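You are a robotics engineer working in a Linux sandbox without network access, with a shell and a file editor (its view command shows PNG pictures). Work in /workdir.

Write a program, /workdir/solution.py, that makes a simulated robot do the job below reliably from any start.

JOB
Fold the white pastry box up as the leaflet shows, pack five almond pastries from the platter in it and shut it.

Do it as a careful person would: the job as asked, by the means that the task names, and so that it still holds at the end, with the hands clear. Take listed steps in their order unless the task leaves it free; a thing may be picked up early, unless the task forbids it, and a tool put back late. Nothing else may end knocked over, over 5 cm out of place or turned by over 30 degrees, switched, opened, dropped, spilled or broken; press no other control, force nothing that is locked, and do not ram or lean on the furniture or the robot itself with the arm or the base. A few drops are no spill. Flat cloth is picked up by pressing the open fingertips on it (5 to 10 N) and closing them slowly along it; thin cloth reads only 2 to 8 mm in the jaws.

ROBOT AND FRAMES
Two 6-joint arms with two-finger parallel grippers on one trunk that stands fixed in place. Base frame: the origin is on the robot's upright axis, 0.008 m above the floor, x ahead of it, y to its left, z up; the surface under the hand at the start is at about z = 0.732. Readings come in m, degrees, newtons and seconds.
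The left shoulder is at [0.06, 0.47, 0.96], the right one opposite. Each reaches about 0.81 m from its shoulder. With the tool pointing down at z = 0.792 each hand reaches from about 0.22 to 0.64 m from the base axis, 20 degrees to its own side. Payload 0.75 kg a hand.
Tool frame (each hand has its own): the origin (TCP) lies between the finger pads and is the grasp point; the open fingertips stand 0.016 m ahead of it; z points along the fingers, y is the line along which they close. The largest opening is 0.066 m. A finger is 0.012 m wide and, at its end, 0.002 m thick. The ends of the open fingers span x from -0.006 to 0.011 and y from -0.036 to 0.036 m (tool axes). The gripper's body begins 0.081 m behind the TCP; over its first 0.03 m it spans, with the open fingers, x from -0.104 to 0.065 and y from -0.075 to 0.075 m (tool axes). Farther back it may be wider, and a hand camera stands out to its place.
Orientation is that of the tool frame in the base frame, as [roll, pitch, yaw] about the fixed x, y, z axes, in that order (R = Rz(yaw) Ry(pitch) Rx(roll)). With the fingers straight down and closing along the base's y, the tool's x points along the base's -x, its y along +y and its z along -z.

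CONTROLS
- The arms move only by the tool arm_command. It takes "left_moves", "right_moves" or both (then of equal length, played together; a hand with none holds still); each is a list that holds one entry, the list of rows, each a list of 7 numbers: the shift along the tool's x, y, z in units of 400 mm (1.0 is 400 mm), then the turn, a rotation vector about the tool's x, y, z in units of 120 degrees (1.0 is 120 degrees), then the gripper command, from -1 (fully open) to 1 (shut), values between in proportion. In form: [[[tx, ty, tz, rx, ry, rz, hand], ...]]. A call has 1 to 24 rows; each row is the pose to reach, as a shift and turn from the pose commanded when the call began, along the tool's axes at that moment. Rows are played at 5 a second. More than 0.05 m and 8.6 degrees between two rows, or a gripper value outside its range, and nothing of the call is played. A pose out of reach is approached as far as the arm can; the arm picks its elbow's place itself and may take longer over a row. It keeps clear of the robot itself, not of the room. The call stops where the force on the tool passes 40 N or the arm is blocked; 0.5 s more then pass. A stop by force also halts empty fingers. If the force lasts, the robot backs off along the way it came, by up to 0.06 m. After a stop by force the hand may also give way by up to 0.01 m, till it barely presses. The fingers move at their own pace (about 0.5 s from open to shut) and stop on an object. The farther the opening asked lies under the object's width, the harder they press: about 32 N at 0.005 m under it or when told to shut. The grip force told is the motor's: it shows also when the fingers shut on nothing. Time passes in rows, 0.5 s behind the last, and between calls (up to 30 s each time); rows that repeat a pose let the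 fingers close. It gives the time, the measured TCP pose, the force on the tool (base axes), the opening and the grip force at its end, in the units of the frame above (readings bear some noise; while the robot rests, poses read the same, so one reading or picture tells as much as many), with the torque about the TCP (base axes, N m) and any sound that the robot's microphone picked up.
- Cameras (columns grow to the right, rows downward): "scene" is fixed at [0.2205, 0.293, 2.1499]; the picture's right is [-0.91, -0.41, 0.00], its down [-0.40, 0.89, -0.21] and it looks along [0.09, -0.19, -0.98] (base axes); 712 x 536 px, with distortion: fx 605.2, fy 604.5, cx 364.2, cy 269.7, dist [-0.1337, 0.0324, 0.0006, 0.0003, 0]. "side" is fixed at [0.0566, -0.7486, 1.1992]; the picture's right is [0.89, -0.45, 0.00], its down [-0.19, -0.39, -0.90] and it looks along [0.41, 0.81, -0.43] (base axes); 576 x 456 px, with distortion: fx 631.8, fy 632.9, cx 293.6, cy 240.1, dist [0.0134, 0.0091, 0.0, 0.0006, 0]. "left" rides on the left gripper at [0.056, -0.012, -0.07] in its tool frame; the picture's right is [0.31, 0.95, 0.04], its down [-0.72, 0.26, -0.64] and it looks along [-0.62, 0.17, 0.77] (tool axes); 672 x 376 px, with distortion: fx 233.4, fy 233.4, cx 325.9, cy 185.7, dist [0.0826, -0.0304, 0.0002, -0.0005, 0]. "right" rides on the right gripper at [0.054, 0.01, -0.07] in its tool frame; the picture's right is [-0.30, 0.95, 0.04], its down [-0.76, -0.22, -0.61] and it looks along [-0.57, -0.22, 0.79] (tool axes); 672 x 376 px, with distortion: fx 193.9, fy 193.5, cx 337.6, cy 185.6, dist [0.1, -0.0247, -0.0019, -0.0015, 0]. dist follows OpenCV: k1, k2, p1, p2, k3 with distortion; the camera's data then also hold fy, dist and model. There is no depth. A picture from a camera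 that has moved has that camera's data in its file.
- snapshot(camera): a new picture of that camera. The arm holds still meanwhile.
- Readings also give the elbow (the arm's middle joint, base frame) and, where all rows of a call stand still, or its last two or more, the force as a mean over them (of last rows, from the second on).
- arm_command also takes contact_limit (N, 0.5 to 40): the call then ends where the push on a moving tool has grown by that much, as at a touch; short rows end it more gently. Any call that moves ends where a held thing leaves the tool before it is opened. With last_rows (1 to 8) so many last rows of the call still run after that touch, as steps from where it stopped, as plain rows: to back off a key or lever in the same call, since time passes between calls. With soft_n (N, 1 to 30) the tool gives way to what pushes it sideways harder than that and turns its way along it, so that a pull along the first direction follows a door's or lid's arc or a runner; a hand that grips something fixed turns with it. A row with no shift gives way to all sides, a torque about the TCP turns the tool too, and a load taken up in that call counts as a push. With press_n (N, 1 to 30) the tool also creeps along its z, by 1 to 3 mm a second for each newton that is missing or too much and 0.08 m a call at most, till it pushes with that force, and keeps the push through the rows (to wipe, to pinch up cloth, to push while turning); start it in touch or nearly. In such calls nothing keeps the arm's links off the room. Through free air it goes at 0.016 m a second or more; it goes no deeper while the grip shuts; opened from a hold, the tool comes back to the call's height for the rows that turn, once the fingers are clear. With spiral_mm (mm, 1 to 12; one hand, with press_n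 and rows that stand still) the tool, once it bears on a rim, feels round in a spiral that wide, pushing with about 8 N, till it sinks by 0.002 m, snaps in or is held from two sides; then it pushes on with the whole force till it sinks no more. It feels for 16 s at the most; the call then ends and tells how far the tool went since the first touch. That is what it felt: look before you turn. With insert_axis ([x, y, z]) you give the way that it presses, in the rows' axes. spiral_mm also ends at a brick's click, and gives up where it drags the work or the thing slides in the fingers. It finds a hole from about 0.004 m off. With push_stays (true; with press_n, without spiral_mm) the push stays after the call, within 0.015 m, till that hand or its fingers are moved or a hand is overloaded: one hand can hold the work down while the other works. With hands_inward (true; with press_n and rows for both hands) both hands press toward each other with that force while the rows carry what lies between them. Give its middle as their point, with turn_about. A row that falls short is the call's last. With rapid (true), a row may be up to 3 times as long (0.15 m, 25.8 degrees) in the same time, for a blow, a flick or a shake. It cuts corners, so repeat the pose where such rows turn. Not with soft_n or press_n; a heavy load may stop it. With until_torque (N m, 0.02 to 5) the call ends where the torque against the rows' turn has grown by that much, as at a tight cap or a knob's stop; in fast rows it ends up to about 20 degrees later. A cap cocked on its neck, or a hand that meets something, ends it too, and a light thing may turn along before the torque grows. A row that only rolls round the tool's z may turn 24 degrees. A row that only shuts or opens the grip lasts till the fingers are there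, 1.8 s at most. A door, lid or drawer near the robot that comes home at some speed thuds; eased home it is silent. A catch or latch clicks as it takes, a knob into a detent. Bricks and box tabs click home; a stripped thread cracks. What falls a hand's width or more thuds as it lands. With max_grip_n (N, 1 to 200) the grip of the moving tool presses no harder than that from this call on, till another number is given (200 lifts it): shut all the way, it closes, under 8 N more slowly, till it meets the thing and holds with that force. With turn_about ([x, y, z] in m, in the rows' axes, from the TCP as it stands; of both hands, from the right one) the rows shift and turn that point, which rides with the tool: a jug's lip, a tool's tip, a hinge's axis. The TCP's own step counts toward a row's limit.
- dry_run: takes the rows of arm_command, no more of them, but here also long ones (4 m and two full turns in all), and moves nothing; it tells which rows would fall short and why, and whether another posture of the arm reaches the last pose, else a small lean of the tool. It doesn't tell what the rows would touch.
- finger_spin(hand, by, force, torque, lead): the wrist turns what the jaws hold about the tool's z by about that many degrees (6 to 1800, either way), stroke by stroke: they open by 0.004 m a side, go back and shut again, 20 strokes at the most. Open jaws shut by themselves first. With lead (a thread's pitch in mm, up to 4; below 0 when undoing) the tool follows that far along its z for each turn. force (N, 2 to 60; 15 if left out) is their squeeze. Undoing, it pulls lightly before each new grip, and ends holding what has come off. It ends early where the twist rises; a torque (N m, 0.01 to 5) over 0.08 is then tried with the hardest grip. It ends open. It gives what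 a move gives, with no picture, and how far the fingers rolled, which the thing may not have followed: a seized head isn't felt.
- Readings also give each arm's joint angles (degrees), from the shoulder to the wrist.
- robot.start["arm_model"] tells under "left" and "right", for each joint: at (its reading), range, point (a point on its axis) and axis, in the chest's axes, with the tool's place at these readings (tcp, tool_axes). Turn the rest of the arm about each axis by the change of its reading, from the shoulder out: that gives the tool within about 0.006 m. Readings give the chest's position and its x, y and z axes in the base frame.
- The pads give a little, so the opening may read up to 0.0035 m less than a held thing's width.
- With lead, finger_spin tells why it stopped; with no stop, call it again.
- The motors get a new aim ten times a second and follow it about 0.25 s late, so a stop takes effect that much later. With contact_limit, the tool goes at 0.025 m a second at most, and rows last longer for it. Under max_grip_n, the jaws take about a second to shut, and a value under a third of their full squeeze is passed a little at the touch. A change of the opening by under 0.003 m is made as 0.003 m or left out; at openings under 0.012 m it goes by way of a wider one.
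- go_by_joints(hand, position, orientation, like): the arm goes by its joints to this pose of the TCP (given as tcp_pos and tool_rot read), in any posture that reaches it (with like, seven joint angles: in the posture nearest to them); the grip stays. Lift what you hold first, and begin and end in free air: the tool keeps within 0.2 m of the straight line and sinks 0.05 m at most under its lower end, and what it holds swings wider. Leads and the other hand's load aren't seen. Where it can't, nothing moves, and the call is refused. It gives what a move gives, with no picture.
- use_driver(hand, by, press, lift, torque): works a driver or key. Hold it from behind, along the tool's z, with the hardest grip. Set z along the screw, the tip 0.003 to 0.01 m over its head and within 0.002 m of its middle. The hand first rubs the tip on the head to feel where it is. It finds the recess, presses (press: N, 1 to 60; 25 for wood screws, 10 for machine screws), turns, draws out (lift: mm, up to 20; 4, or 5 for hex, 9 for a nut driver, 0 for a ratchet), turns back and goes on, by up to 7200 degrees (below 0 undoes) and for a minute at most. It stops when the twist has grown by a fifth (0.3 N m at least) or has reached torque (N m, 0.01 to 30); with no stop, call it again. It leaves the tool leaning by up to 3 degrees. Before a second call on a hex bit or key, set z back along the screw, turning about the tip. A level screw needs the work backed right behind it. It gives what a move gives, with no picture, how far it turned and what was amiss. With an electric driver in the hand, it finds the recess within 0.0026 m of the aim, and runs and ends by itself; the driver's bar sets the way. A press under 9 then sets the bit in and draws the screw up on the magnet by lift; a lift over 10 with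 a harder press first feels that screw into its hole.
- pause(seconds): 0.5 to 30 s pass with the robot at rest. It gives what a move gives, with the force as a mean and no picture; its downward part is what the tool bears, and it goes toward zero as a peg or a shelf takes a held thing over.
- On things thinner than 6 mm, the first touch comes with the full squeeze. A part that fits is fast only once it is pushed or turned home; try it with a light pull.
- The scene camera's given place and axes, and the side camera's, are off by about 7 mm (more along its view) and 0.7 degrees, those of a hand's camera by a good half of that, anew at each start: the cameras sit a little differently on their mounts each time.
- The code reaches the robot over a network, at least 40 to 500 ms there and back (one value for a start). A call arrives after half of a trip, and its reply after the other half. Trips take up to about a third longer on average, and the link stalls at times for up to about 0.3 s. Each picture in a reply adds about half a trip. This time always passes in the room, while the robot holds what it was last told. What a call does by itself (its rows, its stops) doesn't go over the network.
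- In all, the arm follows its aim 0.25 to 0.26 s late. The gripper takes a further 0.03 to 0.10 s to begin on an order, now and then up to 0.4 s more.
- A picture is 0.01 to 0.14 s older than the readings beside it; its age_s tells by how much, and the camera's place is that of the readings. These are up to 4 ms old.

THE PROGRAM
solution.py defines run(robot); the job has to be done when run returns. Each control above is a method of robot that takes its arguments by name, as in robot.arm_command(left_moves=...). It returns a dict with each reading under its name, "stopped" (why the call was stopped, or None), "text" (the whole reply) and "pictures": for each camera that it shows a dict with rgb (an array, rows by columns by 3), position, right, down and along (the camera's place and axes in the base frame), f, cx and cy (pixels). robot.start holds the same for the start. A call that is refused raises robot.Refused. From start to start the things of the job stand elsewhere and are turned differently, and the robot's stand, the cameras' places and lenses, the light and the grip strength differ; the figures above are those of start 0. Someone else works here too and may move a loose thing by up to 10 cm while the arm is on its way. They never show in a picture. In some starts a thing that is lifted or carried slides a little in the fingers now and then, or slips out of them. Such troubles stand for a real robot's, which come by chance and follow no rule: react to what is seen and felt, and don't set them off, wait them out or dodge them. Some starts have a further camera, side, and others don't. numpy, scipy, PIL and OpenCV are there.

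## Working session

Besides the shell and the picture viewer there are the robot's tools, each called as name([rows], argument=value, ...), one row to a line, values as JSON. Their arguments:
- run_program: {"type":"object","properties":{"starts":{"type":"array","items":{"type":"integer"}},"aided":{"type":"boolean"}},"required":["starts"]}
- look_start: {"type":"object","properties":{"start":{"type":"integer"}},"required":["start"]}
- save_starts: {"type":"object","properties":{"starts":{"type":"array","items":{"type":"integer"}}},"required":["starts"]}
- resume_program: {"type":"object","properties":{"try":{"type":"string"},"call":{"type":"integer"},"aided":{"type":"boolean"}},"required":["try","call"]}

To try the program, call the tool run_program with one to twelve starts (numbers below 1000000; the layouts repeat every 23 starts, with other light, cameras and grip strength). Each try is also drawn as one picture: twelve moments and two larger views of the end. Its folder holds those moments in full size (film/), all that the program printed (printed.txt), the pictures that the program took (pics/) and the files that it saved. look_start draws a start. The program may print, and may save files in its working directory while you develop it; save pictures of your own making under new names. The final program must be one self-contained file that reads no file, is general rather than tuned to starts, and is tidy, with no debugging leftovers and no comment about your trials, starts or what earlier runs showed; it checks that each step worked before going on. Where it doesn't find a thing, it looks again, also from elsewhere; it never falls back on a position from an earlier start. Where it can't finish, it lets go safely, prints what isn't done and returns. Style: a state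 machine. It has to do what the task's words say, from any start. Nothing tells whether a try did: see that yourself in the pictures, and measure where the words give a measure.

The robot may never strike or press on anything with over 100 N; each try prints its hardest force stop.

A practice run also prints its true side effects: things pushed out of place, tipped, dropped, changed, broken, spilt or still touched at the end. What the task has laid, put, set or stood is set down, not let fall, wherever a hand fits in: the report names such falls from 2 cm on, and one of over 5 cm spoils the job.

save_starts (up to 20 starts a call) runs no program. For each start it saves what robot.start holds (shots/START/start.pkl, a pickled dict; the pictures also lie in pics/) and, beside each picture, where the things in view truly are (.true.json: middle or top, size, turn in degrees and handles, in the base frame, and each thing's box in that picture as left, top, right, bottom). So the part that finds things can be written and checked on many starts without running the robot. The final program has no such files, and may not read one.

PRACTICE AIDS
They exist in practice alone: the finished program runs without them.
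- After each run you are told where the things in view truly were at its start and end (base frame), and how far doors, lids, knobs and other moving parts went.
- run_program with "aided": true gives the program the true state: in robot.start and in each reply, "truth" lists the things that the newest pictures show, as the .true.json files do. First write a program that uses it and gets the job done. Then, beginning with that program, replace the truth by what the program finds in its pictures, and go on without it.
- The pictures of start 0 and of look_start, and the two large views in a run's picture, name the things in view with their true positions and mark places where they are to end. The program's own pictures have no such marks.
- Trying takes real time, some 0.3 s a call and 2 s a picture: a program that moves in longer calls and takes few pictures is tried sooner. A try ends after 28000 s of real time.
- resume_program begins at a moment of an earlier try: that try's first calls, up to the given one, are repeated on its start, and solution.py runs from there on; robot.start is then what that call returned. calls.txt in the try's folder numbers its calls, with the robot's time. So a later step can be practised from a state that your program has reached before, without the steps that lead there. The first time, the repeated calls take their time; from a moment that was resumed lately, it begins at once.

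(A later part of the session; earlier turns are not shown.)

run_program(starts=[43,66,42,45,36,46,47,49,51,55,56,57])

```text
start 43: the program ran to its end; ended at 425 s after 182 calls; force stops 1, the hardest at 40 N; side effects: pillow box is still touched; pillow box front is still touched; pillow box back is still touched; picture: runs/071_start43/film.png
truly, at the start (base frame, m): white pastry box middle [0.322, 0.291, 0.751], turned -157.0 degrees; almond pastry middle [0.56, -0.183, 0.766], turned -86.0 degrees; white pastry box inside top [0.323, 0.289, 0.753], turned -157.0 degrees; almond pastry middle [0.676, -0.175, 0.766], turned -102.0 degrees; almond pastry middle [0.485, -0.204, 0.766], turned -91.0 degrees; almond pastry middle [0.61, -0.198, 0.766], turned 93.0 degrees; almond pastry middle [0.422, -0.214, 0.766], turned -78.0 degrees; white pastry box right back ear middle [0.242, 0.131, 0.751], turned to 0.0 degrees (shut 90.0, open 0.0); white pastry box right lid wing middle [0.295, 0.029, 0.751], turned to 0.0 degrees (shut 90.0, open 0.0); white pastry box back wall middle [0.367, 0.184, 0.751], turned to -0.0 degrees (shut 90.0, open 0.0); white pastry box lid middle [0.41, 0.082, 0.751], turned to 0.0 degrees (shut 90.0, open 0.0); white pastry box right side middle [0.197, 0.238, 0.751], turned to 0.0 degrees (shut 90.0, open 0.0); white pastry box lid flap middle [0.452, -0.017, 0.751], turned to 0.0 degrees (shut 90.0, open 0.0); white pastry box left lid wing middle [0.528, 0.128, 0.751], turned to 0.0 degrees (shut 90.0, open 0.0); white pastry box left back ear middle [0.492, 0.237, 0.751], turned to 0.0 degrees (shut 90.0, open 0.0); white pastry box right front ear middle [0.151, 0.346, 0.751], turned to -0.0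 degrees (shut 90.0, open 0.0)
truly, at the end (base frame, m): white pastry box middle [0.187, 0.096, 0.831], turned -46.0 degrees; almond pastry middle [0.56, -0.183, 0.766], turned -86.0 degrees; white pastry box inside top [0.188, 0.097, 0.832], turned -46.0 degrees; almond pastry middle [0.676, -0.175, 0.766], turned -102.0 degrees; almond pastry middle [0.485, -0.204, 0.766], turned -91.0 degrees; almond pastry middle [0.61, -0.198, 0.766], turned 93.0 degrees; almond pastry middle [0.422, -0.214, 0.766], turned -78.0 degrees
truly, parts that move: white pastry box right back ear turns from 90 (shut) to 0 (open) degrees: 0 at the start, -5.9 to 1 on the way, -0.7 at the end; white pastry box right lid wing turns from 90 (shut) to 0 (open) degrees: 0 at the start, 0 to 1.1 on the way, 1.1 at the end; white pastry box back wall turns from 90 (shut) to 0 (open) degrees: -0 at the start, -2.5 to 0.3 on the way, -0.4 at the end; white pastry box lid turns from 90 (shut) to 0 (open) degrees: 0 at the start, -1.7 to 1.3 on the way, 0.7 at the end; white pastry box right side turns from 90 (shut) to 0 (open) degrees: 0 at the start, 0 to 1.3 on the way, 1 at the end; white pastry box lid flap turns from 90 (shut) to 0 (open) degrees: 0 at the start, 0 to 1.2 on the way, 1.2 at the end; white pastry box left lid wing turns from 90 (shut) to 0 (open) degrees: 0 at the start, 0 to 0 on the way, 0 at the end; white pastry box left back ear turns from 90 (shut) to 0 (open) degrees: 0 at the start, -58.1 to 48.2 on the way, -28.5 at the end

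start 66: the program ran to its end; ended at 515 s after 331 calls; force stops 1, the hardest at 40 N; side effects: pillow box is still touched; pillow box right side is still touched; pillow box right front ear is still touched; picture: runs/071_start66/film.png
truly, at the start (base frame, m): white pastry box middle [0.322, 0.291, 0.751], turned -157.0 degrees; almond pastry middle [0.56, -0.183, 0.766], turned -86.0 degrees; white pastry box inside top [0.323, 0.289, 0.753], turned -157.0 degrees; almond pastry middle [0.676, -0.175, 0.766], turned -102.0 degrees; almond pastry middle [0.485, -0.204, 0.766], turned -91.0 degrees; almond pastry middle [0.61, -0.199, 0.766], turned 93.0 degrees; almond pastry middle [0.422, -0.214, 0.766], turned -78.0 degrees; platter middle [0.555, -0.198, 0.755], turned 106.0 degrees; white pastry box lid flap middle [0.452, -0.017, 0.751], turned to 0.0 degrees (shut 90.0, open 0.0); white pastry box back wall middle [0.367, 0.184, 0.751], turned to -0.0 degrees (shut 90.0, open 0.0); white pastry box right back ear middle [0.242, 0.131, 0.751], turned to 0.0 degrees (shut 90.0, open 0.0); white pastry box right lid wing middle [0.295, 0.029, 0.751], turned to 0.0 degrees (shut 90.0, open 0.0); white pastry box lid middle [0.41, 0.081, 0.751], turned to 0.0 degrees (shut 90.0, open 0.0); white pastry box right side middle [0.197, 0.238, 0.751], turned to 0.0 degrees (shut 90.0, open 0.0); white pastry box left back ear middle [0.492, 0.237, 0.751], turned to 0.0 degrees (shut 90.0, open 0.0); white pastry box left lid wing middle [0.528, 0.128, 0.751], turned to 0.0 degrees (shut 90.0, open 0.0)
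truly, at the end (base frame, m): white pastry box middle [0.104, 0.156, 0.853], turned -83.0 degrees; almond pastry middle [0.56, -0.183, 0.766], turned -86.0 degrees; white pastry box inside top [0.106, 0.156, 0.854], turned -83.0 degrees; almond pastry middle [0.676, -0.175, 0.766], turned -102.0 degrees; almond pastry middle [0.485, -0.204, 0.766], turned -91.0 degrees; almond pastry middle [0.61, -0.199, 0.766], turned 93.0 degrees; almond pastry middle [0.422, -0.214, 0.766], turned -78.0 degrees
truly, parts that move: white pastry box lid flap turns from 90 (shut) to 0 (open) degrees: 0 at the start, 0 to 0.9 on the way, 0.9 at the end; white pastry box back wall turns from 90 (shut) to 0 (open) degrees: -0 at the start, -3 to 0.3 on the way, -1.7 at the end; white pastry box right back ear turns from 90 (shut) to 0 (open) degrees: 0 at the start, 0 to 0.7 on the way, 0.1 at the end; white pastry box right lid wing turns from 90 (shut) to 0 (open) degrees: 0 at the start, 0 to 1.3 on the way, 1.3 at the end; white pastry box lid turns from 90 (shut) to 0 (open) degrees: 0 at the start, -2.6 to 1.7 on the way, -0.4 at the end; white pastry box right side turns from 90 (shut) to 0 (open) degrees: 0 at the start, 0 to 1.3 on the way, 0.4 at the end; white pastry box left back ear turns from 90 (shut) to 0 (open) degrees: 0 at the start, -69.1 to 48.1 on the way, -33 at the end; white pastry box left lid wing turns from 90 (shut) to 0 (open) degrees: 0 at the start, 0 to 0.1 on the way, 0.1 at the end

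start 42: the program ran to its end; ended at 1680 s after 715 calls; force stops 0; side effects: none; picture: runs/071_start42/film.png
truly, at the start (base frame, m): white pastry box middle [0.445, 0.16, 0.738], turned 14.0 degrees; almond pastry middle [0.419, -0.33, 0.751], turned -33.0 degrees; white pastry box inside top [0.445, 0.162, 0.739], turned 14.0 degrees; almond pastry middle [0.427, -0.274, 0.751], turned 154.0 degrees; almond pastry middle [0.452, -0.204, 0.751], turned -15.0 degrees; almond pastry middle [0.468, -0.116, 0.751], turned 165.0 degrees; almond pastry middle [0.381, -0.387, 0.751], turned 145.0 degrees; white pastry box left front ear middle [0.342, 0.013, 0.738], turned to -0.0 degrees (shut 90.0, open 0.0); white pastry box left side middle [0.313, 0.127, 0.738], turned to 0.0 degrees (shut 90.0, open 0.0); white pastry box front wall middle [0.474, 0.048, 0.738], turned to -0.0 degrees (shut 90.0, open 0.0); white pastry box wall top middle [0.481, 0.021, 0.738], turned to -0.0 degrees (shut 90.0, open 0.0); white pastry box inner wall middle [0.487, -0.006, 0.738], turned to -0.0 degrees (shut 90.0, open 0.0); platter middle [0.426, -0.263, 0.741], turned 166.0 degrees; white pastry box left back ear middle [0.285, 0.239, 0.738], turned to 0.0 degrees (shut 90.0, open 0.0); white pastry box back wall middle [0.416, 0.273, 0.738], turned to -0.0 degrees (shut 90.0, open 0.0); white pastry box right front ear middle [0.606, 0.08, 0.738], turned to -0.0 degrees (shut 90.0, open 0.0)
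truly, at the end (base frame, m): white pastry box middle [0.366, 0.065, 0.738], turned 3.0 degrees; almond pastry middle [0.361, 0.126, 0.75], turned -177.0 degrees; white pastry box inside top [0.366, 0.067, 0.739], turned 3.0 degrees; almond pastry middle [0.433, 0.053, 0.75], turned -87.0 degrees; almond pastry middle [0.39, 0.048, 0.75], turned 95.0 degrees; almond pastry middle [0.345, 0.04, 0.75], turned -88.0 degrees; almond pastry middle [0.3, 0.042, 0.75], turned 94.0 degrees
truly, parts that move: white pastry box left front ear turns from 90 (shut) to 0 (open) degrees: -0 at the start, -73.5 to 152.8 on the way, 89.6 at the end; white pastry box left side turns from 90 (shut) to 0 (open) degrees: 0 at the start, -0.3 to 160.8 on the way, 90.4 at the end; white pastry box front wall turns from 90 (shut) to 0 (open) degrees: -0 at the start, -0.4 to 90.6 on the way, 89.4 at the end; white pastry box wall top turns from 90 (shut) to 0 (open) degrees: -0 at the start, -0.1 to 100.2 on the way, 90.3 at the end; white pastry box inner wall turns from 90 (shut) to 0 (open) degrees: -0 at the start, -0 to 111.9 on the way, 88.9 at the end; white pastry box left back ear turns from 90 (shut) to 0 (open) degrees: 0 at the start, -73.9 to 155 on the way, 89.5 at the end; white pastry box back wall turns from 90 (shut) to 0 (open) degrees: -0 at the start, -3.2 to 90.5 on the way, 87.5 at the end; white pastry box right front ear turns from 90 (shut) to 0 (open) degrees: -0 at the start, -73.7 to 142.5 on the way, 89.6 at the end

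start 45: the program ran to its end; ended at 1677 s after 714 calls; force stops 0; side effects: none; picture: runs/071_start45/film.png
truly, at the start (base frame, m): white pastry box middle [0.423, 0.257, 0.745], turned 0.0 degrees; almond pastry middle [0.478, -0.097, 0.761], turned -77.0 degrees; white pastry box inside top [0.423, 0.259, 0.747], turned 0.0 degrees; almond pastry middle [0.405, -0.11, 0.761], turned -40.0 degrees; almond pastry middle [0.604, -0.071, 0.761], turned -92.0 degrees; almond pastry middle [0.537, -0.07, 0.761], turned -76.0 degrees; almond pastry middle [0.332, -0.133, 0.761], turned 109.0 degrees; platter middle [0.478, -0.1, 0.749], turned 105.0 degrees; white pastry box front wall middle [0.423, 0.141, 0.745], turned to -0.0 degrees (shut 90.0, open 0.0); white pastry box wall top middle [0.423, 0.113, 0.745], turned to -0.0 degrees (shut 90.0, open 0.0); white pastry box inner wall middle [0.423, 0.086, 0.745], turned to -0.0 degrees (shut 90.0, open 0.0); white pastry box left front ear middle [0.287, 0.14, 0.745], turned to -0.0 degrees (shut 90.0, open 0.0); white pastry box left side middle [0.287, 0.258, 0.745], turned to 0.0 degrees (shut 90.0, open 0.0); white pastry box right front ear middle [0.559, 0.139, 0.745], turned to -0.0 degrees (shut 90.0, open 0.0); white pastry box right side middle [0.56, 0.257, 0.745], turned to 0.0 degrees (shut 90.0, open 0.0); white pastry box back wall middle [0.424, 0.373, 0.745], turned to -0.0 degrees (shut 90.0, open 0.0)
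truly, at the end (base frame, m): white pastry box middle [0.36, 0.078, 0.745], turned 8.0 degrees; almond pastry middle [0.357, 0.139, 0.76], turned -170.0 degrees; white pastry box inside top [0.359, 0.08, 0.747], turned 8.0 degrees; almond pastry middle [0.428, 0.067, 0.76], turned -82.0 degrees; almond pastry middle [0.382, 0.065, 0.76], turned -83.0 degrees; almond pastry middle [0.341, 0.053, 0.76], turned -82.0 degrees; almond pastry middle [0.297, 0.048, 0.76], turned 97.0 degrees
truly, parts that move: white pastry box front wall turns from 90 (shut) to 0 (open) degrees: -0 at the start, -1.2 to 90.6 on the way, 89.4 at the end; white pastry box wall top turns from 90 (shut) to 0 (open) degrees: -0 at the start, -0.1 to 103.1 on the way, 91.4 at the end; white pastry box inner wall turns from 90 (shut) to 0 (open) degrees: -0 at the start, -0 to 110.4 on the way, 87.7 at the end; white pastry box left front ear turns from 90 (shut) to 0 (open) degrees: -0 at the start, -71.2 to 151.2 on the way, 89.6 at the end; white pastry box left side turns from 90 (shut) to 0 (open) degrees: 0 at the start, -0.1 to 160 on the way, 89.7 at the end; white pastry box right front ear turns from 90 (shut) to 0 (open) degrees: -0 at the start, -73.2 to 150.2 on the way, 89.6 at the end; white pastry box right side turns from 90 (shut) to 0 (open) degrees: 0 at the start, 0 to 160.7 on the way, 90.1 at the end; white pastry box back wall turns from 90 (shut) to 0 (open) degrees: -0 at the start, -2.6 to 90.5 on the way, 87.5 at the end

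start 36: the program ran to its end; ended at 1607 s after 734 calls; force stops 0; side effects: none; picture: runs/071_start36/film.png
truly, at the start (base frame, m): white pastry box middle [0.453, 0.077, 0.746], turned -7.0 degrees; almond pastry middle [0.339, -0.287, 0.762], turned -101.0 degrees; white pastry box inside top [0.453, 0.079, 0.748], turned -7.0 degrees; almond pastry middle [0.288, -0.258, 0.762], turned -114.0 degrees; almond pastry middle [0.237, -0.21, 0.762], turned 69.0 degrees; almond pastry middle [0.408, -0.314, 0.762], turned -127.0 degrees; almond pastry middle [0.448, -0.344, 0.762], turned 57.0 degrees; white pastry box left front ear middle [0.303, -0.022, 0.746], turned to -0.0 degrees (shut 90.0, open 0.0); white pastry box left side middle [0.318, 0.095, 0.746], turned to 0.0 degrees (shut 90.0, open 0.0); white pastry box front wall middle [0.438, -0.038, 0.746], turned to -0.0 degrees (shut 90.0, open 0.0); white pastry box wall top middle [0.434, -0.066, 0.746], turned to -0.0 degrees (shut 90.0, open 0.0); platter middle [0.351, -0.282, 0.75], turned -118.0 degrees; white pastry box inner wall middle [0.431, -0.093, 0.746], turned to -0.0 degrees (shut 90.0, open 0.0); white pastry box left back ear middle [0.333, 0.209, 0.746], turned to 0.0 degrees (shut 90.0, open 0.0); white pastry box back wall middle [0.468, 0.192, 0.746], turned to -0.0 degrees (shut 90.0, open 0.0); white pastry box right front ear middle [0.573, -0.057, 0.746], turned to -0.0 degrees (shut 90.0, open 0.0)
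truly, at the end (base frame, m): white pastry box middle [0.374, 0.071, 0.746], turned 8.0 degrees; almond pastry middle [0.363, 0.133, 0.761], turned -171.0 degrees; white pastry box inside top [0.374, 0.073, 0.748], turned 8.0 degrees; almond pastry middle [0.441, 0.063, 0.761], turned 97.0 degrees; almond pastry middle [0.398, 0.051, 0.761], turned 98.0 degrees; almond pastry middle [0.354, 0.043, 0.761], turned -81.0 degrees; almond pastry middle [0.31, 0.045, 0.761], turned -81.0 degrees
truly, parts that move: white pastry box left front ear turns from 90 (shut) to 0 (open) degrees: -0 at the start, -70.9 to 151 on the way, 89.6 at the end; white pastry box left side turns from 90 (shut) to 0 (open) degrees: 0 at the start, 0 to 160 on the way, 90.1 at the end; white pastry box front wall turns from 90 (shut) to 0 (open) degrees: -0 at the start, -0.3 to 90.6 on the way, 89.4 at the end; white pastry box wall top turns from 90 (shut) to 0 (open) degrees: -0 at the start, -0.1 to 105.3 on the way, 90.9 at the end; white pastry box inner wall turns from 90 (shut) to 0 (open) degrees: -0 at the start, -0 to 108.8 on the way, 88.2 at the end; white pastry box left back ear turns from 90 (shut) to 0 (open) degrees: 0 at the start, -71.3 to 150.3 on the way, 89.4 at the end; white pastry box back wall turns from 90 (shut) to 0 (open) degrees: -0 at the start, -7 to 90.5 on the way, 87.6 at the end; white pastry box right front ear turns from 90 (shut) to 0 (open) degrees: -0 at the start, -71.3 to 144.7 on the way, 89.6 at the end

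start 46: the program ran to its end; ended at 1931 s after 900 calls; force stops 1, the hardest at 40 N; side effects: none; picture: runs/071_start46/film.png
truly, at the start (base frame, m): white pastry box middle [0.383, 0.141, 0.733], turned 4.0 degrees; almond pastry middle [0.38, -0.292, 0.748], turned 89.0 degrees; white pastry box inside top [0.383, 0.143, 0.735], turned 4.0 degrees; almond pastry middle [0.617, -0.201, 0.748], turned -63.0 degrees; almond pastry middle [0.546, -0.241, 0.748], turned -82.0 degrees; almond pastry middle [0.492, -0.282, 0.748], turned -80.0 degrees; almond pastry middle [0.43, -0.302, 0.748], turned -100.0 degrees; white pastry box front wall middle [0.391, 0.025, 0.733], turned to -0.0 degrees (shut 90.0, open 0.0); white pastry box wall top middle [0.392, -0.003, 0.733], turned to -0.0 degrees (shut 90.0, open 0.0); white pastry box left side middle [0.247, 0.132, 0.733], turned to 0.0 degrees (shut 90.0, open 0.0); white pastry box left front ear middle [0.255, 0.015, 0.733], turned to -0.0 degrees (shut 90.0, open 0.0); white pastry box inner wall middle [0.394, -0.03, 0.733], turned to -0.0 degrees (shut 90.0, open 0.0); platter middle [0.496, -0.267, 0.736], turned 110.0 degrees; white pastry box back wall middle [0.375, 0.257, 0.733], turned to -0.0 degrees (shut 90.0, open 0.0); white pastry box right side middle [0.519, 0.15, 0.733], turned to 0.0 degrees (shut 90.0, open 0.0); white pastry box right front ear middle [0.526, 0.033, 0.733], turned to -0.0 degrees (shut 90.0, open 0.0)
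truly, at the end (base frame, m): white pastry box middle [0.384, 0.046, 0.733], turned 0.0 degrees; almond pastry middle [0.382, 0.106, 0.747], turned -2.0 degrees; white pastry box inside top [0.384, 0.048, 0.735], turned 0.0 degrees; almond pastry middle [0.451, 0.026, 0.747], turned -90.0 degrees; almond pastry middle [0.407, 0.028, 0.747], turned -90.0 degrees; almond pastry middle [0.362, 0.032, 0.747], turned -91.0 degrees; almond pastry middle [0.317, 0.029, 0.747], turned 89.0 degrees
truly, parts that move: white pastry box front wall turns from 90 (shut) to 0 (open) degrees: -0 at the start, -3.4 to 90.6 on the way, 89.4 at the end; white pastry box wall top turns from 90 (shut) to 0 (open) degrees: -0 at the start, -0.1 to 104.7 on the way, 91.3 at the end; white pastry box left side turns from 90 (shut) to 0 (open) degrees: 0 at the start, 0 to 161 on the way, 89.4 at the end; white pastry box left front ear turns from 90 (shut) to 0 (open) degrees: -0 at the start, -74.2 to 146.1 on the way, 89.6 at the end; white pastry box inner wall turns from 90 (shut) to 0 (open) degrees: -0 at the start, -0 to 109.5 on the way, 87.9 at the end; white pastry box back wall turns from 90 (shut) to 0 (open) degrees: -0 at the start, -8.6 to 90.5 on the way, 87.5 at the end; white pastry box right side turns from 90 (shut) to 0 (open) degrees: 0 at the start, 0 to 160.2 on the way, 90.3 at the end; white pastry box right front ear turns from 90 (shut) to 0 (open) degrees: -0 at the start, -71.4 to 148.6 on the way, 89.6 at the end

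start 47: the program ran to its end; ended at 1818 s after 744 calls; force stops 0; side effects: none; picture: runs/071_start47/film.png
truly, at the start (base frame, m): white pastry box middle [0.389, 0.234, 0.751], turned 9.0 degrees; almond pastry middle [0.504, -0.157, 0.766], turned 141.0 degrees; white pastry box inside top [0.389, 0.235, 0.752], turned 9.0 degrees; almond pastry middle [0.466, -0.205, 0.766], turned -28.0 degrees; almond pastry middle [0.434, -0.263, 0.766], turned -18.0 degrees; almond pastry middle [0.56, -0.036, 0.766], turned 153.0 degrees; almond pastry middle [0.527, -0.095, 0.766], turned 141.0 degrees; white pastry box left front ear middle [0.273, 0.096, 0.751], turned to -0.0 degrees (shut 90.0, open 0.0); white pastry box front wall middle [0.407, 0.119, 0.751], turned to -0.0 degrees (shut 90.0, open 0.0); white pastry box wall top middle [0.412, 0.091, 0.751], turned to -0.0 degrees (shut 90.0, open 0.0); white pastry box inner wall middle [0.416, 0.064, 0.751], turned to -0.0 degrees (shut 90.0, open 0.0); white pastry box left side middle [0.255, 0.212, 0.751], turned to 0.0 degrees (shut 90.0, open 0.0); white pastry box right front ear middle [0.542, 0.139, 0.751], turned to -0.0 degrees (shut 90.0, open 0.0); platter middle [0.493, -0.161, 0.755], turned -34.0 degrees; white pastry box left back ear middle [0.237, 0.327, 0.751], turned to 0.0 degrees (shut 90.0, open 0.0); white pastry box back wall middle [0.371, 0.348, 0.751], turned to -0.0 degrees (shut 90.0, open 0.0)
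truly, at the end (base frame, m): white pastry box middle [0.365, 0.068, 0.751], turned 8.0 degrees; almond pastry middle [0.356, 0.127, 0.765], turned -172.0 degrees; white pastry box inside top [0.364, 0.07, 0.752], turned 8.0 degrees; almond pastry middle [0.433, 0.06, 0.765], turned 98.0 degrees; almond pastry middle [0.388, 0.053, 0.765], turned 99.0 degrees; almond pastry middle [0.346, 0.046, 0.765], turned -82.0 degrees; almond pastry middle [0.302, 0.038, 0.765], turned -84.0 degrees
truly, parts that move: white pastry box left front ear turns from 90 (shut) to 0 (open) degrees: -0 at the start, -74.4 to 151.6 on the way, 89.6 at the end; white pastry box front wall turns from 90 (shut) to 0 (open) degrees: -0 at the start, -0.4 to 90.5 on the way, 89.4 at the end; white pastry box wall top turns from 90 (shut) to 0 (open) degrees: -0 at the start, -0.1 to 105.3 on the way, 91.3 at the end; white pastry box inner wall turns from 90 (shut) to 0 (open) degrees: -0 at the start, -0 to 109 on the way, 87.9 at the end; white pastry box left side turns from 90 (shut) to 0 (open) degrees: 0 at the start, -0.1 to 161 on the way, 90.2 at the end; white pastry box right front ear turns from 90 (shut) to 0 (open) degrees: -0 at the start, -73.2 to 144.5 on the way, 89.6 at the end; white pastry box left back ear turns from 90 (shut) to 0 (open) degrees: 0 at the start, -74.8 to 150.3 on the way, 89.4 at the end; white pastry box back wall turns from 90 (shut) to 0 (open) degrees: -0 at the start, -5.9 to 90.5 on the way, 87.5 at the end

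start 49: the program ran to its end; ended at 1872 s after 774 calls; force stops 1, the hardest at 40 N; side effects: none; picture: runs/071_start49/film.png
truly, at the start (base frame, m): white pastry box middle [0.468, 0.231, 0.737], turned 21.0 degrees; almond pastry middle [0.402, -0.125, 0.752], turned -94.0 degrees; white pastry box inside top [0.468, 0.232, 0.738], turned 21.0 degrees; almond pastry middle [0.475, -0.137, 0.752], turned -106.0 degrees; almond pastry middle [0.592, -0.171, 0.752], turned 74.0 degrees; almond pastry middle [0.346, -0.122, 0.752], turned -92.0 degrees; almond pastry middle [0.527, -0.162, 0.752], turned -97.0 degrees; white pastry box left side middle [0.342, 0.181, 0.737], turned to 0.0 degrees (shut 90.0, open 0.0); platter middle [0.467, -0.145, 0.74], turned 84.0 degrees; white pastry box left front ear middle [0.384, 0.072, 0.737], turned to -0.0 degrees (shut 90.0, open 0.0); white pastry box front wall middle [0.511, 0.122, 0.737], turned to 0.0 degrees (shut 90.0, open 0.0); white pastry box left back ear middle [0.3, 0.289, 0.737], turned to 0.0 degrees (shut 90.0, open 0.0); white pastry box wall top middle [0.521, 0.097, 0.737], turned to 0.0 degrees (shut 90.0, open 0.0); white pastry box back wall middle [0.426, 0.339, 0.737], turned to -0.0 degrees (shut 90.0, open 0.0); white pastry box inner wall middle [0.531, 0.071, 0.737], turned to 0.0 degrees (shut 90.0, open 0.0); white pastry box right side middle [0.595, 0.28, 0.737], turned to 0.0 degrees (shut 90.0, open 0.0)
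truly, at the end (base frame, m): white pastry box middle [0.362, 0.08, 0.737], turned 6.0 degrees; almond pastry middle [0.355, 0.141, 0.75], turned 6.0 degrees; white pastry box inside top [0.362, 0.081, 0.738], turned 6.0 degrees; almond pastry middle [0.432, 0.067, 0.75], turned -84.0 degrees; almond pastry middle [0.386, 0.063, 0.75], turned -84.0 degrees; almond pastry middle [0.343, 0.056, 0.75], turned -84.0 degrees; almond pastry middle [0.297, 0.052, 0.75], turned -83.0 degrees
truly, parts that move: white pastry box left side turns from 90 (shut) to 0 (open) degrees: 0 at the start, 0 to 160.6 on the way, 89.9 at the end; white pastry box left front ear turns from 90 (shut) to 0 (open) degrees: -0 at the start, -72.9 to 152.2 on the way, 89.6 at the end; white pastry box front wall turns from 90 (shut) to 0 (open) degrees: 0 at the start, -0.6 to 90.5 on the way, 89.4 at the end; white pastry box left back ear turns from 90 (shut) to 0 (open) degrees: 0 at the start, -73.3 to 154.8 on the way, 89.4 at the end; white pastry box wall top turns from 90 (shut) to 0 (open) degrees: 0 at the start, -0.1 to 103.4 on the way, 92.7 at the end; white pastry box back wall turns from 90 (shut) to 0 (open) degrees: -0 at the start, -2.4 to 90.5 on the way, 87.5 at the end; white pastry box inner wall turns from 90 (shut) to 0 (open) degrees: 0 at the start, 0 to 110 on the way, 86.4 at the end; white pastry box right side turns from 90 (shut) to 0 (open) degrees: 0 at the start, 0 to 161.1 on the way, 90.2 at the end

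start 51: the program ran to its end; ended at 1565 s after 751 calls; force stops 1, the hardest at 40 N; side effects: none; picture: runs/071_start51/film.png
truly, at the start (base frame, m): white pastry box middle [0.445, 0.221, 0.751], turned -2.0 degrees; almond pastry middle [0.448, -0.207, 0.766], turned 11.0 degrees; white pastry box inside top [0.445, 0.223, 0.752], turned -2.0 degrees; almond pastry middle [0.435, -0.314, 0.766], turned -165.0 degrees; almond pastry middle [0.426, -0.142, 0.766], turned -3.0 degrees; almond pastry middle [0.435, -0.075, 0.766], turned 173.0 degrees; almond pastry middle [0.454, -0.255, 0.766], turned -166.0 degrees; white pastry box left front ear middle [0.305, 0.108, 0.751], turned to -0.0 degrees (shut 90.0, open 0.0); platter middle [0.445, -0.207, 0.755], turned 4.0 degrees; white pastry box front wall middle [0.441, 0.105, 0.751], turned to -0.0 degrees (shut 90.0, open 0.0); white pastry box wall top middle [0.44, 0.077, 0.751], turned to -0.0 degrees (shut 90.0, open 0.0); white pastry box inner wall middle [0.439, 0.05, 0.751], turned to -0.0 degrees (shut 90.0, open 0.0); white pastry box left side middle [0.309, 0.225, 0.751], turned to 0.0 degrees (shut 90.0, open 0.0); white pastry box left back ear middle [0.313, 0.341, 0.751], turned to 0.0 degrees (shut 90.0, open 0.0); white pastry box right front ear middle [0.577, 0.099, 0.751], turned to -0.0 degrees (shut 90.0, open 0.0); white pastry box back wall middle [0.449, 0.337, 0.751], turned to -0.0 degrees (shut 90.0, open 0.0)
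truly, at the end (base frame, m): white pastry box middle [0.353, 0.079, 0.751], turned 3.0 degrees; almond pastry middle [0.344, 0.137, 0.765], turned 3.0 degrees; white pastry box inside top [0.352, 0.081, 0.752], turned 3.0 degrees; almond pastry middle [0.418, 0.063, 0.765], turned 91.0 degrees; almond pastry middle [0.374, 0.062, 0.765], turned -88.0 degrees; almond pastry middle [0.331, 0.062, 0.765], turned -88.0 degrees; almond pastry middle [0.287, 0.062, 0.765], turned -87.0 degrees
truly, parts that move: white pastry box left front ear turns from 90 (shut) to 0 (open) degrees: -0 at the start, -67.1 to 152.7 on the way, 89.6 at the end; white pastry box front wall turns from 90 (shut) to 0 (open) degrees: -0 at the start, -1.5 to 90.6 on the way, 89.4 at the end; white pastry box wall top turns from 90 (shut) to 0 (open) degrees: -0 at the start, -0.1 to 102.6 on the way, 92.3 at the end; white pastry box inner wall turns from 90 (shut) to 0 (open) degrees: -0 at the start, -0 to 110.5 on the way, 86.9 at the end; white pastry box left side turns from 90 (shut) to 0 (open) degrees: 0 at the start, 0 to 159.2 on the way, 90.2 at the end; white pastry box left back ear turns from 90 (shut) to 0 (open) degrees: 0 at the start, -67.4 to 154.9 on the way, 89.4 at the end; white pastry box right front ear turns from 90 (shut) to 0 (open) degrees: -0 at the start, -73.1 to 141.7 on the way, 89.6 at the end; white pastry box back wall turns from 90 (shut) to 0 (open) degrees: -0 at the start, -3.2 to 90.5 on the way, 87.5 at the end

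start 55: the program ran to its end; ended at 1602 s after 789 calls; force stops 0; side effects: none; picture: runs/071_start55/film.png
truly, at the start (base frame, m): white pastry box middle [0.339, 0.092, 0.748], turned 8.0 degrees; almond pastry middle [0.554, -0.187, 0.763], turned -58.0 degrees; white pastry box inside top [0.338, 0.094, 0.75], turned 8.0 degrees; almond pastry middle [0.47, -0.284, 0.763], turned 137.0 degrees; almond pastry middle [0.516, -0.244, 0.763], turned -59.0 degrees; almond pastry middle [0.334, -0.388, 0.763], turned -51.0 degrees; almond pastry middle [0.392, -0.343, 0.763], turned -65.0 degrees; white pastry box front wall middle [0.355, -0.023, 0.748], turned to -0.0 degrees (shut 90.0, open 0.0); white pastry box wall top middle [0.359, -0.05, 0.748], turned to -0.0 degrees (shut 90.0, open 0.0); platter middle [0.451, -0.29, 0.752], turned -49.0 degrees; white pastry box inner wall middle [0.363, -0.077, 0.748], turned to -0.0 degrees (shut 90.0, open 0.0); white pastry box right front ear middle [0.49, -0.005, 0.748], turned to -0.0 degrees (shut 90.0, open 0.0); white pastry box right side middle [0.473, 0.112, 0.748], turned to 0.0 degrees (shut 90.0, open 0.0); white pastry box left front ear middle [0.221, -0.043, 0.748], turned to -0.0 degrees (shut 90.0, open 0.0); white pastry box left side middle [0.204, 0.073, 0.748], turned to 0.0 degrees (shut 90.0, open 0.0); white pastry box back wall middle [0.322, 0.207, 0.748], turned to -0.0 degrees (shut 90.0, open 0.0)
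truly, at the end (base frame, m): white pastry box middle [0.369, 0.073, 0.748], turned 5.0 degrees; almond pastry middle [0.363, 0.135, 0.762], turned 3.0 degrees; white pastry box inside top [0.369, 0.075, 0.75], turned 5.0 degrees; almond pastry middle [0.437, 0.058, 0.762], turned 94.0 degrees; almond pastry middle [0.39, 0.057, 0.762], turned -87.0 degrees; almond pastry middle [0.348, 0.054, 0.762], turned -85.0 degrees; almond pastry middle [0.305, 0.048, 0.762], turned -85.0 degrees
truly, parts that move: white pastry box front wall turns from 90 (shut) to 0 (open) degrees: -0 at the start, -1.5 to 90.6 on the way, 89.4 at the end; white pastry box wall top turns from 90 (shut) to 0 (open) degrees: -0 at the start, -0.1 to 99.9 on the way, 91.7 at the end; white pastry box inner wall turns from 90 (shut) to 0 (open) degrees: -0 at the start, -0 to 110.7 on the way, 87.5 at the end; white pastry box right front ear turns from 90 (shut) to 0 (open) degrees: -0 at the start, -72.9 to 144.4 on the way, 89.6 at the end; white pastry box right side turns from 90 (shut) to 0 (open) degrees: 0 at the start, 0 to 160.8 on the way, 90.1 at the end; white pastry box left front ear turns from 90 (shut) to 0 (open) degrees: -0 at the start, -73.2 to 152.6 on the way, 89.6 at the end; white pastry box left side turns from 90 (shut) to 0 (open) degrees: 0 at the start, -0.1 to 160.7 on the way, 90 at the end; white pastry box back wall turns from 90 (shut) to 0 (open) degrees: -0 at the start, -2.7 to 90.5 on the way, 87.5 at the end

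start 56: the program ran to its end; ended at 1537 s after 714 calls; force stops 0; side effects: none; picture: runs/071_start56/film.png
truly, at the start (base frame, m): white pastry box middle [0.438, 0.106, 0.743], turned 5.0 degrees; almond pastry middle [0.422, -0.235, 0.758], turned -106.0 degrees; white pastry box inside top [0.438, 0.108, 0.744], turned 5.0 degrees; almond pastry middle [0.36, -0.23, 0.758], turned 83.0 degrees; almond pastry middle [0.463, -0.273, 0.758], turned 67.0 degrees; almond pastry middle [0.596, -0.279, 0.758], turned 76.0 degrees; almond pastry middle [0.545, -0.268, 0.758], turned 74.0 degrees; platter middle [0.477, -0.264, 0.747], turned -106.0 degrees; white pastry box left front ear middle [0.314, -0.023, 0.743], turned to -0.0 degrees (shut 90.0, open 0.0); white pastry box left side middle [0.302, 0.094, 0.743], turned to 0.0 degrees (shut 90.0, open 0.0); white pastry box front wall middle [0.449, -0.009, 0.743], turned to -0.0 degrees (shut 90.0, open 0.0); white pastry box wall top middle [0.451, -0.037, 0.743], turned to -0.0 degrees (shut 90.0, open 0.0); white pastry box inner wall middle [0.454, -0.064, 0.743], turned to -0.0 degrees (shut 90.0, open 0.0); white pastry box left back ear middle [0.292, 0.209, 0.743], turned to 0.0 degrees (shut 90.0, open 0.0); white pastry box back wall middle [0.427, 0.222, 0.743], turned to -0.0 degrees (shut 90.0, open 0.0); white pastry box right front ear middle [0.584, 0.002, 0.743], turned to -0.0 degrees (shut 90.0, open 0.0)
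truly, at the end (base frame, m): white pastry box middle [0.381, 0.063, 0.743], turned 4.0 degrees; almond pastry middle [0.384, 0.125, 0.757], turned 6.0 degrees; white pastry box inside top [0.381, 0.065, 0.744], turned 4.0 degrees; almond pastry middle [0.447, 0.046, 0.757], turned 95.0 degrees; almond pastry middle [0.404, 0.044, 0.757], turned -85.0 degrees; almond pastry middle [0.359, 0.048, 0.757], turned -86.0 degrees; almond pastry middle [0.315, 0.038, 0.757], turned 93.0 degrees
truly, parts that move: white pastry box left front ear turns from 90 (shut) to 0 (open) degrees: -0 at the start, -72.9 to 150.7 on the way, 89.6 at the end; white pastry box left side turns from 90 (shut) to 0 (open) degrees: 0 at the start, -0.1 to 160.7 on the way, 90.3 at the end; white pastry box front wall turns from 90 (shut) to 0 (open) degrees: -0 at the start, -0.5 to 90.6 on the way, 89.4 at the end; white pastry box wall top turns from 90 (shut) to 0 (open) degrees: -0 at the start, -0.1 to 100.1 on the way, 88.9 at the end; white pastry box inner wall turns from 90 (shut) to 0 (open) degrees: -0 at the start, -0 to 110.8 on the way, 90.2 at the end; white pastry box left back ear turns from 90 (shut) to 0 (open) degrees: 0 at the start, -73.3 to 152.6 on the way, 89.5 at the end; white pastry box back wall turns from 90 (shut) to 0 (open) degrees: -0 at the start, -1.6 to 90.5 on the way, 87.5 at the end; white pastry box right front ear turns from 90 (shut) to 0 (open) degrees: -0 at the start, -72.8 to 144.9 on the way, 89.6 at the end

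start 57: the program ran to its end; ended at 2311 s after 1136 calls; force stops 3, the hardest at 48 N; side effects: pillow broken; picture: runs/071_start57/film.png
truly, at the start (base frame, m): white pastry box middle [0.401, 0.173, 0.734], turned 5.0 degrees; almond pastry middle [0.469, -0.163, 0.748], turned 123.0 degrees; white pastry box inside top [0.401, 0.175, 0.735], turned 5.0 degrees; almond pastry middle [0.42, -0.216, 0.748], turned 115.0 degrees; almond pastry middle [0.611, -0.042, 0.748], turned 128.0 degrees; almond pastry middle [0.574, -0.099, 0.748], turned -45.0 degrees; almond pastry middle [0.514, -0.125, 0.748], turned 137.0 degrees; white pastry box left side middle [0.265, 0.161, 0.734], turned to 0.0 degrees (shut 90.0, open 0.0); white pastry box front wall middle [0.411, 0.057, 0.734], turned to -0.0 degrees (shut 90.0, open 0.0); white pastry box left front ear middle [0.276, 0.044, 0.734], turned to -0.0 degrees (shut 90.0, open 0.0); white pastry box wall top middle [0.414, 0.03, 0.734], turned to -0.0 degrees (shut 90.0, open 0.0); white pastry box inner wall middle [0.416, 0.002, 0.734], turned to -0.0 degrees (shut 90.0, open 0.0); platter middle [0.516, -0.138, 0.737], turned -52.0 degrees; white pastry box left back ear middle [0.256, 0.277, 0.734], turned to 0.0 degrees (shut 90.0, open 0.0); white pastry box back wall middle [0.391, 0.289, 0.734], turned to -0.0 degrees (shut 90.0, open 0.0); white pastry box right side middle [0.537, 0.185, 0.734], turned to 0.0 degrees (shut 90.0, open 0.0)
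truly, at the end (base frame, m): white pastry box middle [0.335, 0.07, 0.734], turned 2.0 degrees; almond pastry middle [0.339, 0.13, 0.747], turned 2.0 degrees; white pastry box inside top [0.335, 0.071, 0.735], turned 2.0 degrees; almond pastry middle [0.409, 0.056, 0.747], turned -89.0 degrees; almond pastry middle [0.368, 0.049, 0.747], turned 91.0 degrees; almond pastry middle [0.323, 0.048, 0.747], turned 90.0 degrees; almond pastry middle [0.264, 0.054, 0.744], turned 89.0 degrees
truly, parts that move: white pastry box left side turns from 90 (shut) to 0 (open) degrees: 0 at the start, 0 to 160.1 on the way, 89.5 at the end; white pastry box front wall turns from 90 (shut) to 0 (open) degrees: -0 at the start, -1.2 to 90.6 on the way, 89.4 at the end; white pastry box left front ear turns from 90 (shut) to 0 (open) degrees: -0 at the start, -71.2 to 149 on the way, 89.6 at the end; white pastry box wall top turns from 90 (shut) to 0 (open) degrees: -0 at the start, -0.1 to 104.1 on the way, 89.9 at the end; white pastry box inner wall turns from 90 (shut) to 0 (open) degrees: -0 at the start, -0 to 110.3 on the way, 89.3 at the end; white pastry box left back ear turns from 90 (shut) to 0 (open) degrees: 0 at the start, -71.5 to 151.5 on the way, 89.5 at the end; white pastry box back wall turns from 90 (shut) to 0 (open) degrees: -0 at the start, -7.6 to 90.5 on the way, 87.5 at the end; white pastry box right side turns from 90 (shut) to 0 (open) degrees: 0 at the start, 0 to 161 on the way, 89.2 at the end
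```

```bash
cd /workdir
for k in 43 66; do echo "== $k"; awk '/>> turn_round/{f=1} f' runs/071_start$k/out.txt | cut -c1-170 | head -14; grep -c While runs/071_start$k/out.txt; done; for k in 42 45 36 46 47 49 51 55 56 57; do echo "$k: $(grep '^While' runs/071_start$k/out.txt | sed 's/^While //; s/(the readings.*//; s/the force on the tool passed its limit at//' | uniq -c | sed 's/^ *//' | tr '\n' ';' | cut -c1-700)"; done
```

```text
== 43
133 t300 >> turn_round near side
turning 0.74 ['446,281,764', '499,125,1005', '450,194,1005', '366,209,1005', '296,161,1005', '281,77,1005'] 431,172,749 12
140 up l-181,119,255 e-2,-1,0 F-17,6,-7 g2/33  
143 peek  
   ! 145 stopped in row 13 (left hand): the force on the tool passed its limit at 40 N (the readings are from after the stop); the commanded pose is now the measured one
While folding the sides up: stopped in row 13 (left hand): the force on the tool passed its limit at 40 N (the readings are from after the stop); the commanded pose is no
152 see m0.335 B315,305 -157
While folding the sides up: the box doesn't look as it should
165 see m0.259 B182,401 -137
While folding the sides up: the box doesn't look as it should
178 see m0.245 B179,405 -137
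While folding the sides up: the box doesn't look as it should
Not done: folding the sides up, folding the ears in, raising the front wall, bending the inner wall, locking the inner wall, folding the wings and the flap, raising the l
4
== 66
133 t237 >> turn_round near side
turning 0.7 ['446,286,764', '500,120,1005', '454,191,1005', '372,210,1005', '300,165,1005', '280,83,1005'] 409,153,750 9
140 up l-154,140,255 e-1,0,0 F-13,6,-8 g2/33  
143 peek  
   ! 145 stopped in row 15 (left hand): the force on the tool passed its limit at 40 N (the readings are from after the stop); the commanded pose is now the measured one
While folding the sides up: stopped in row 15 (left hand): the force on the tool passed its limit at 40 N (the readings are from after the stop); the commanded pose is no
152 see m0.138 B314,309 -157
While folding the sides up: the box doesn't look as it should
165 see m0.057 B90,157 -82 back=5 ns=56 nbe=3 nw=26 fbe=9
165 t302 >> turn_up near side
165 t302 >> lift_ear far back ear
While folding the sides up: there is no room for the hand
171 see m0.063 B90,152 -81 front=60 ns=51 nbe=16 nw=33 fs=19 fw=18
171 t312 >> turn_up near side
41
42: 
45: 1 packing the pastries: the box has been moved;
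36: 
46: 1 folding the sides up: the far back ear is not between the fingers;1 locking the inner wall: stopped in row 9 (right hand):  40 N ;1 packing the pastries: the pastry is not between the fingers;1 packing the pastries: the box has been moved;
47: 
49: 1 locking the inner wall: stopped in row 2 (left hand):  40 N ;
51: 1 locking the inner wall: stopped in row 4 (left hand):  40 N ;1 packing the pastries: the pastry is not where it was;
55: 
56: 1 packing the pastries: the pastry is not where it was;
57: 1 packing the pastries: stopped in row 9 (right hand):  48 N ;1 packing the pastries: stopped in row 10 (right hand):  40 N ;1 packing the pastries: stopped in row 11 (right hand):  40 N ;7 packing the pastries: the pastry is not between the fingers;
```

```bash
cd /workdir && cat tools/pics.py | head -20; OMP_NUM_THREADS=1 python3 tools/pics.py 071_start43 141,142,143,150 0.9 2
```

```text
"""pics.py RUN_K CALL,CALL,.. [scale] [per row]: raw pictures (scene cropped) -> /tmp/m.png"""
exec(open('/workdir/tools/data.py').read())
L=load(sys.argv[1].replace('_','_start')); s=float(sys.argv[3]) if len(sys.argv)>3 else .7; n=int(sys.argv[4]) if len(sys.argv)>4 else 3; ims=[]
for c in map(int,sys.argv[2].split(',')):
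    f=L['file'][c]; im=cv2.imread(f)
    if 'scene' in f:
        j=json.load(open(f[:-4]+'.json')); j['rgb']=im; m=View(j).pixels(vec([.42,.05,.74]))[0].astype(int); o=np.maximum(0,m-(240,188)); im=im[o[1]:o[1]+376,o[0]:o[0]+480].copy()
    cv2.putText(im,str(c),(5,22),0,0.8,(0,255,0),2); ims.append(cv2.resize(im,None,fx=s,fy=s,interpolation=cv2.INTER_AREA))
grid([ims[k:k+n] for k in range(0,len(ims),n)])Traceback (most recent call last):
  File "/workdir/tools/pics.py", line 3, in <module>
    L=load(sys.argv[1].replace('_','_start')); s=float(sys.argv[3]) if len(sys.argv)>3 else .7; n=int(sys.argv[4]) if len(sys.argv)>4 else 3; ims=[]
  File "<string>", line 6, in load
FileNotFoundError: [Errno 2] No such file or directory: '/workdir/runs/071_startstart43/log.pkl'
```

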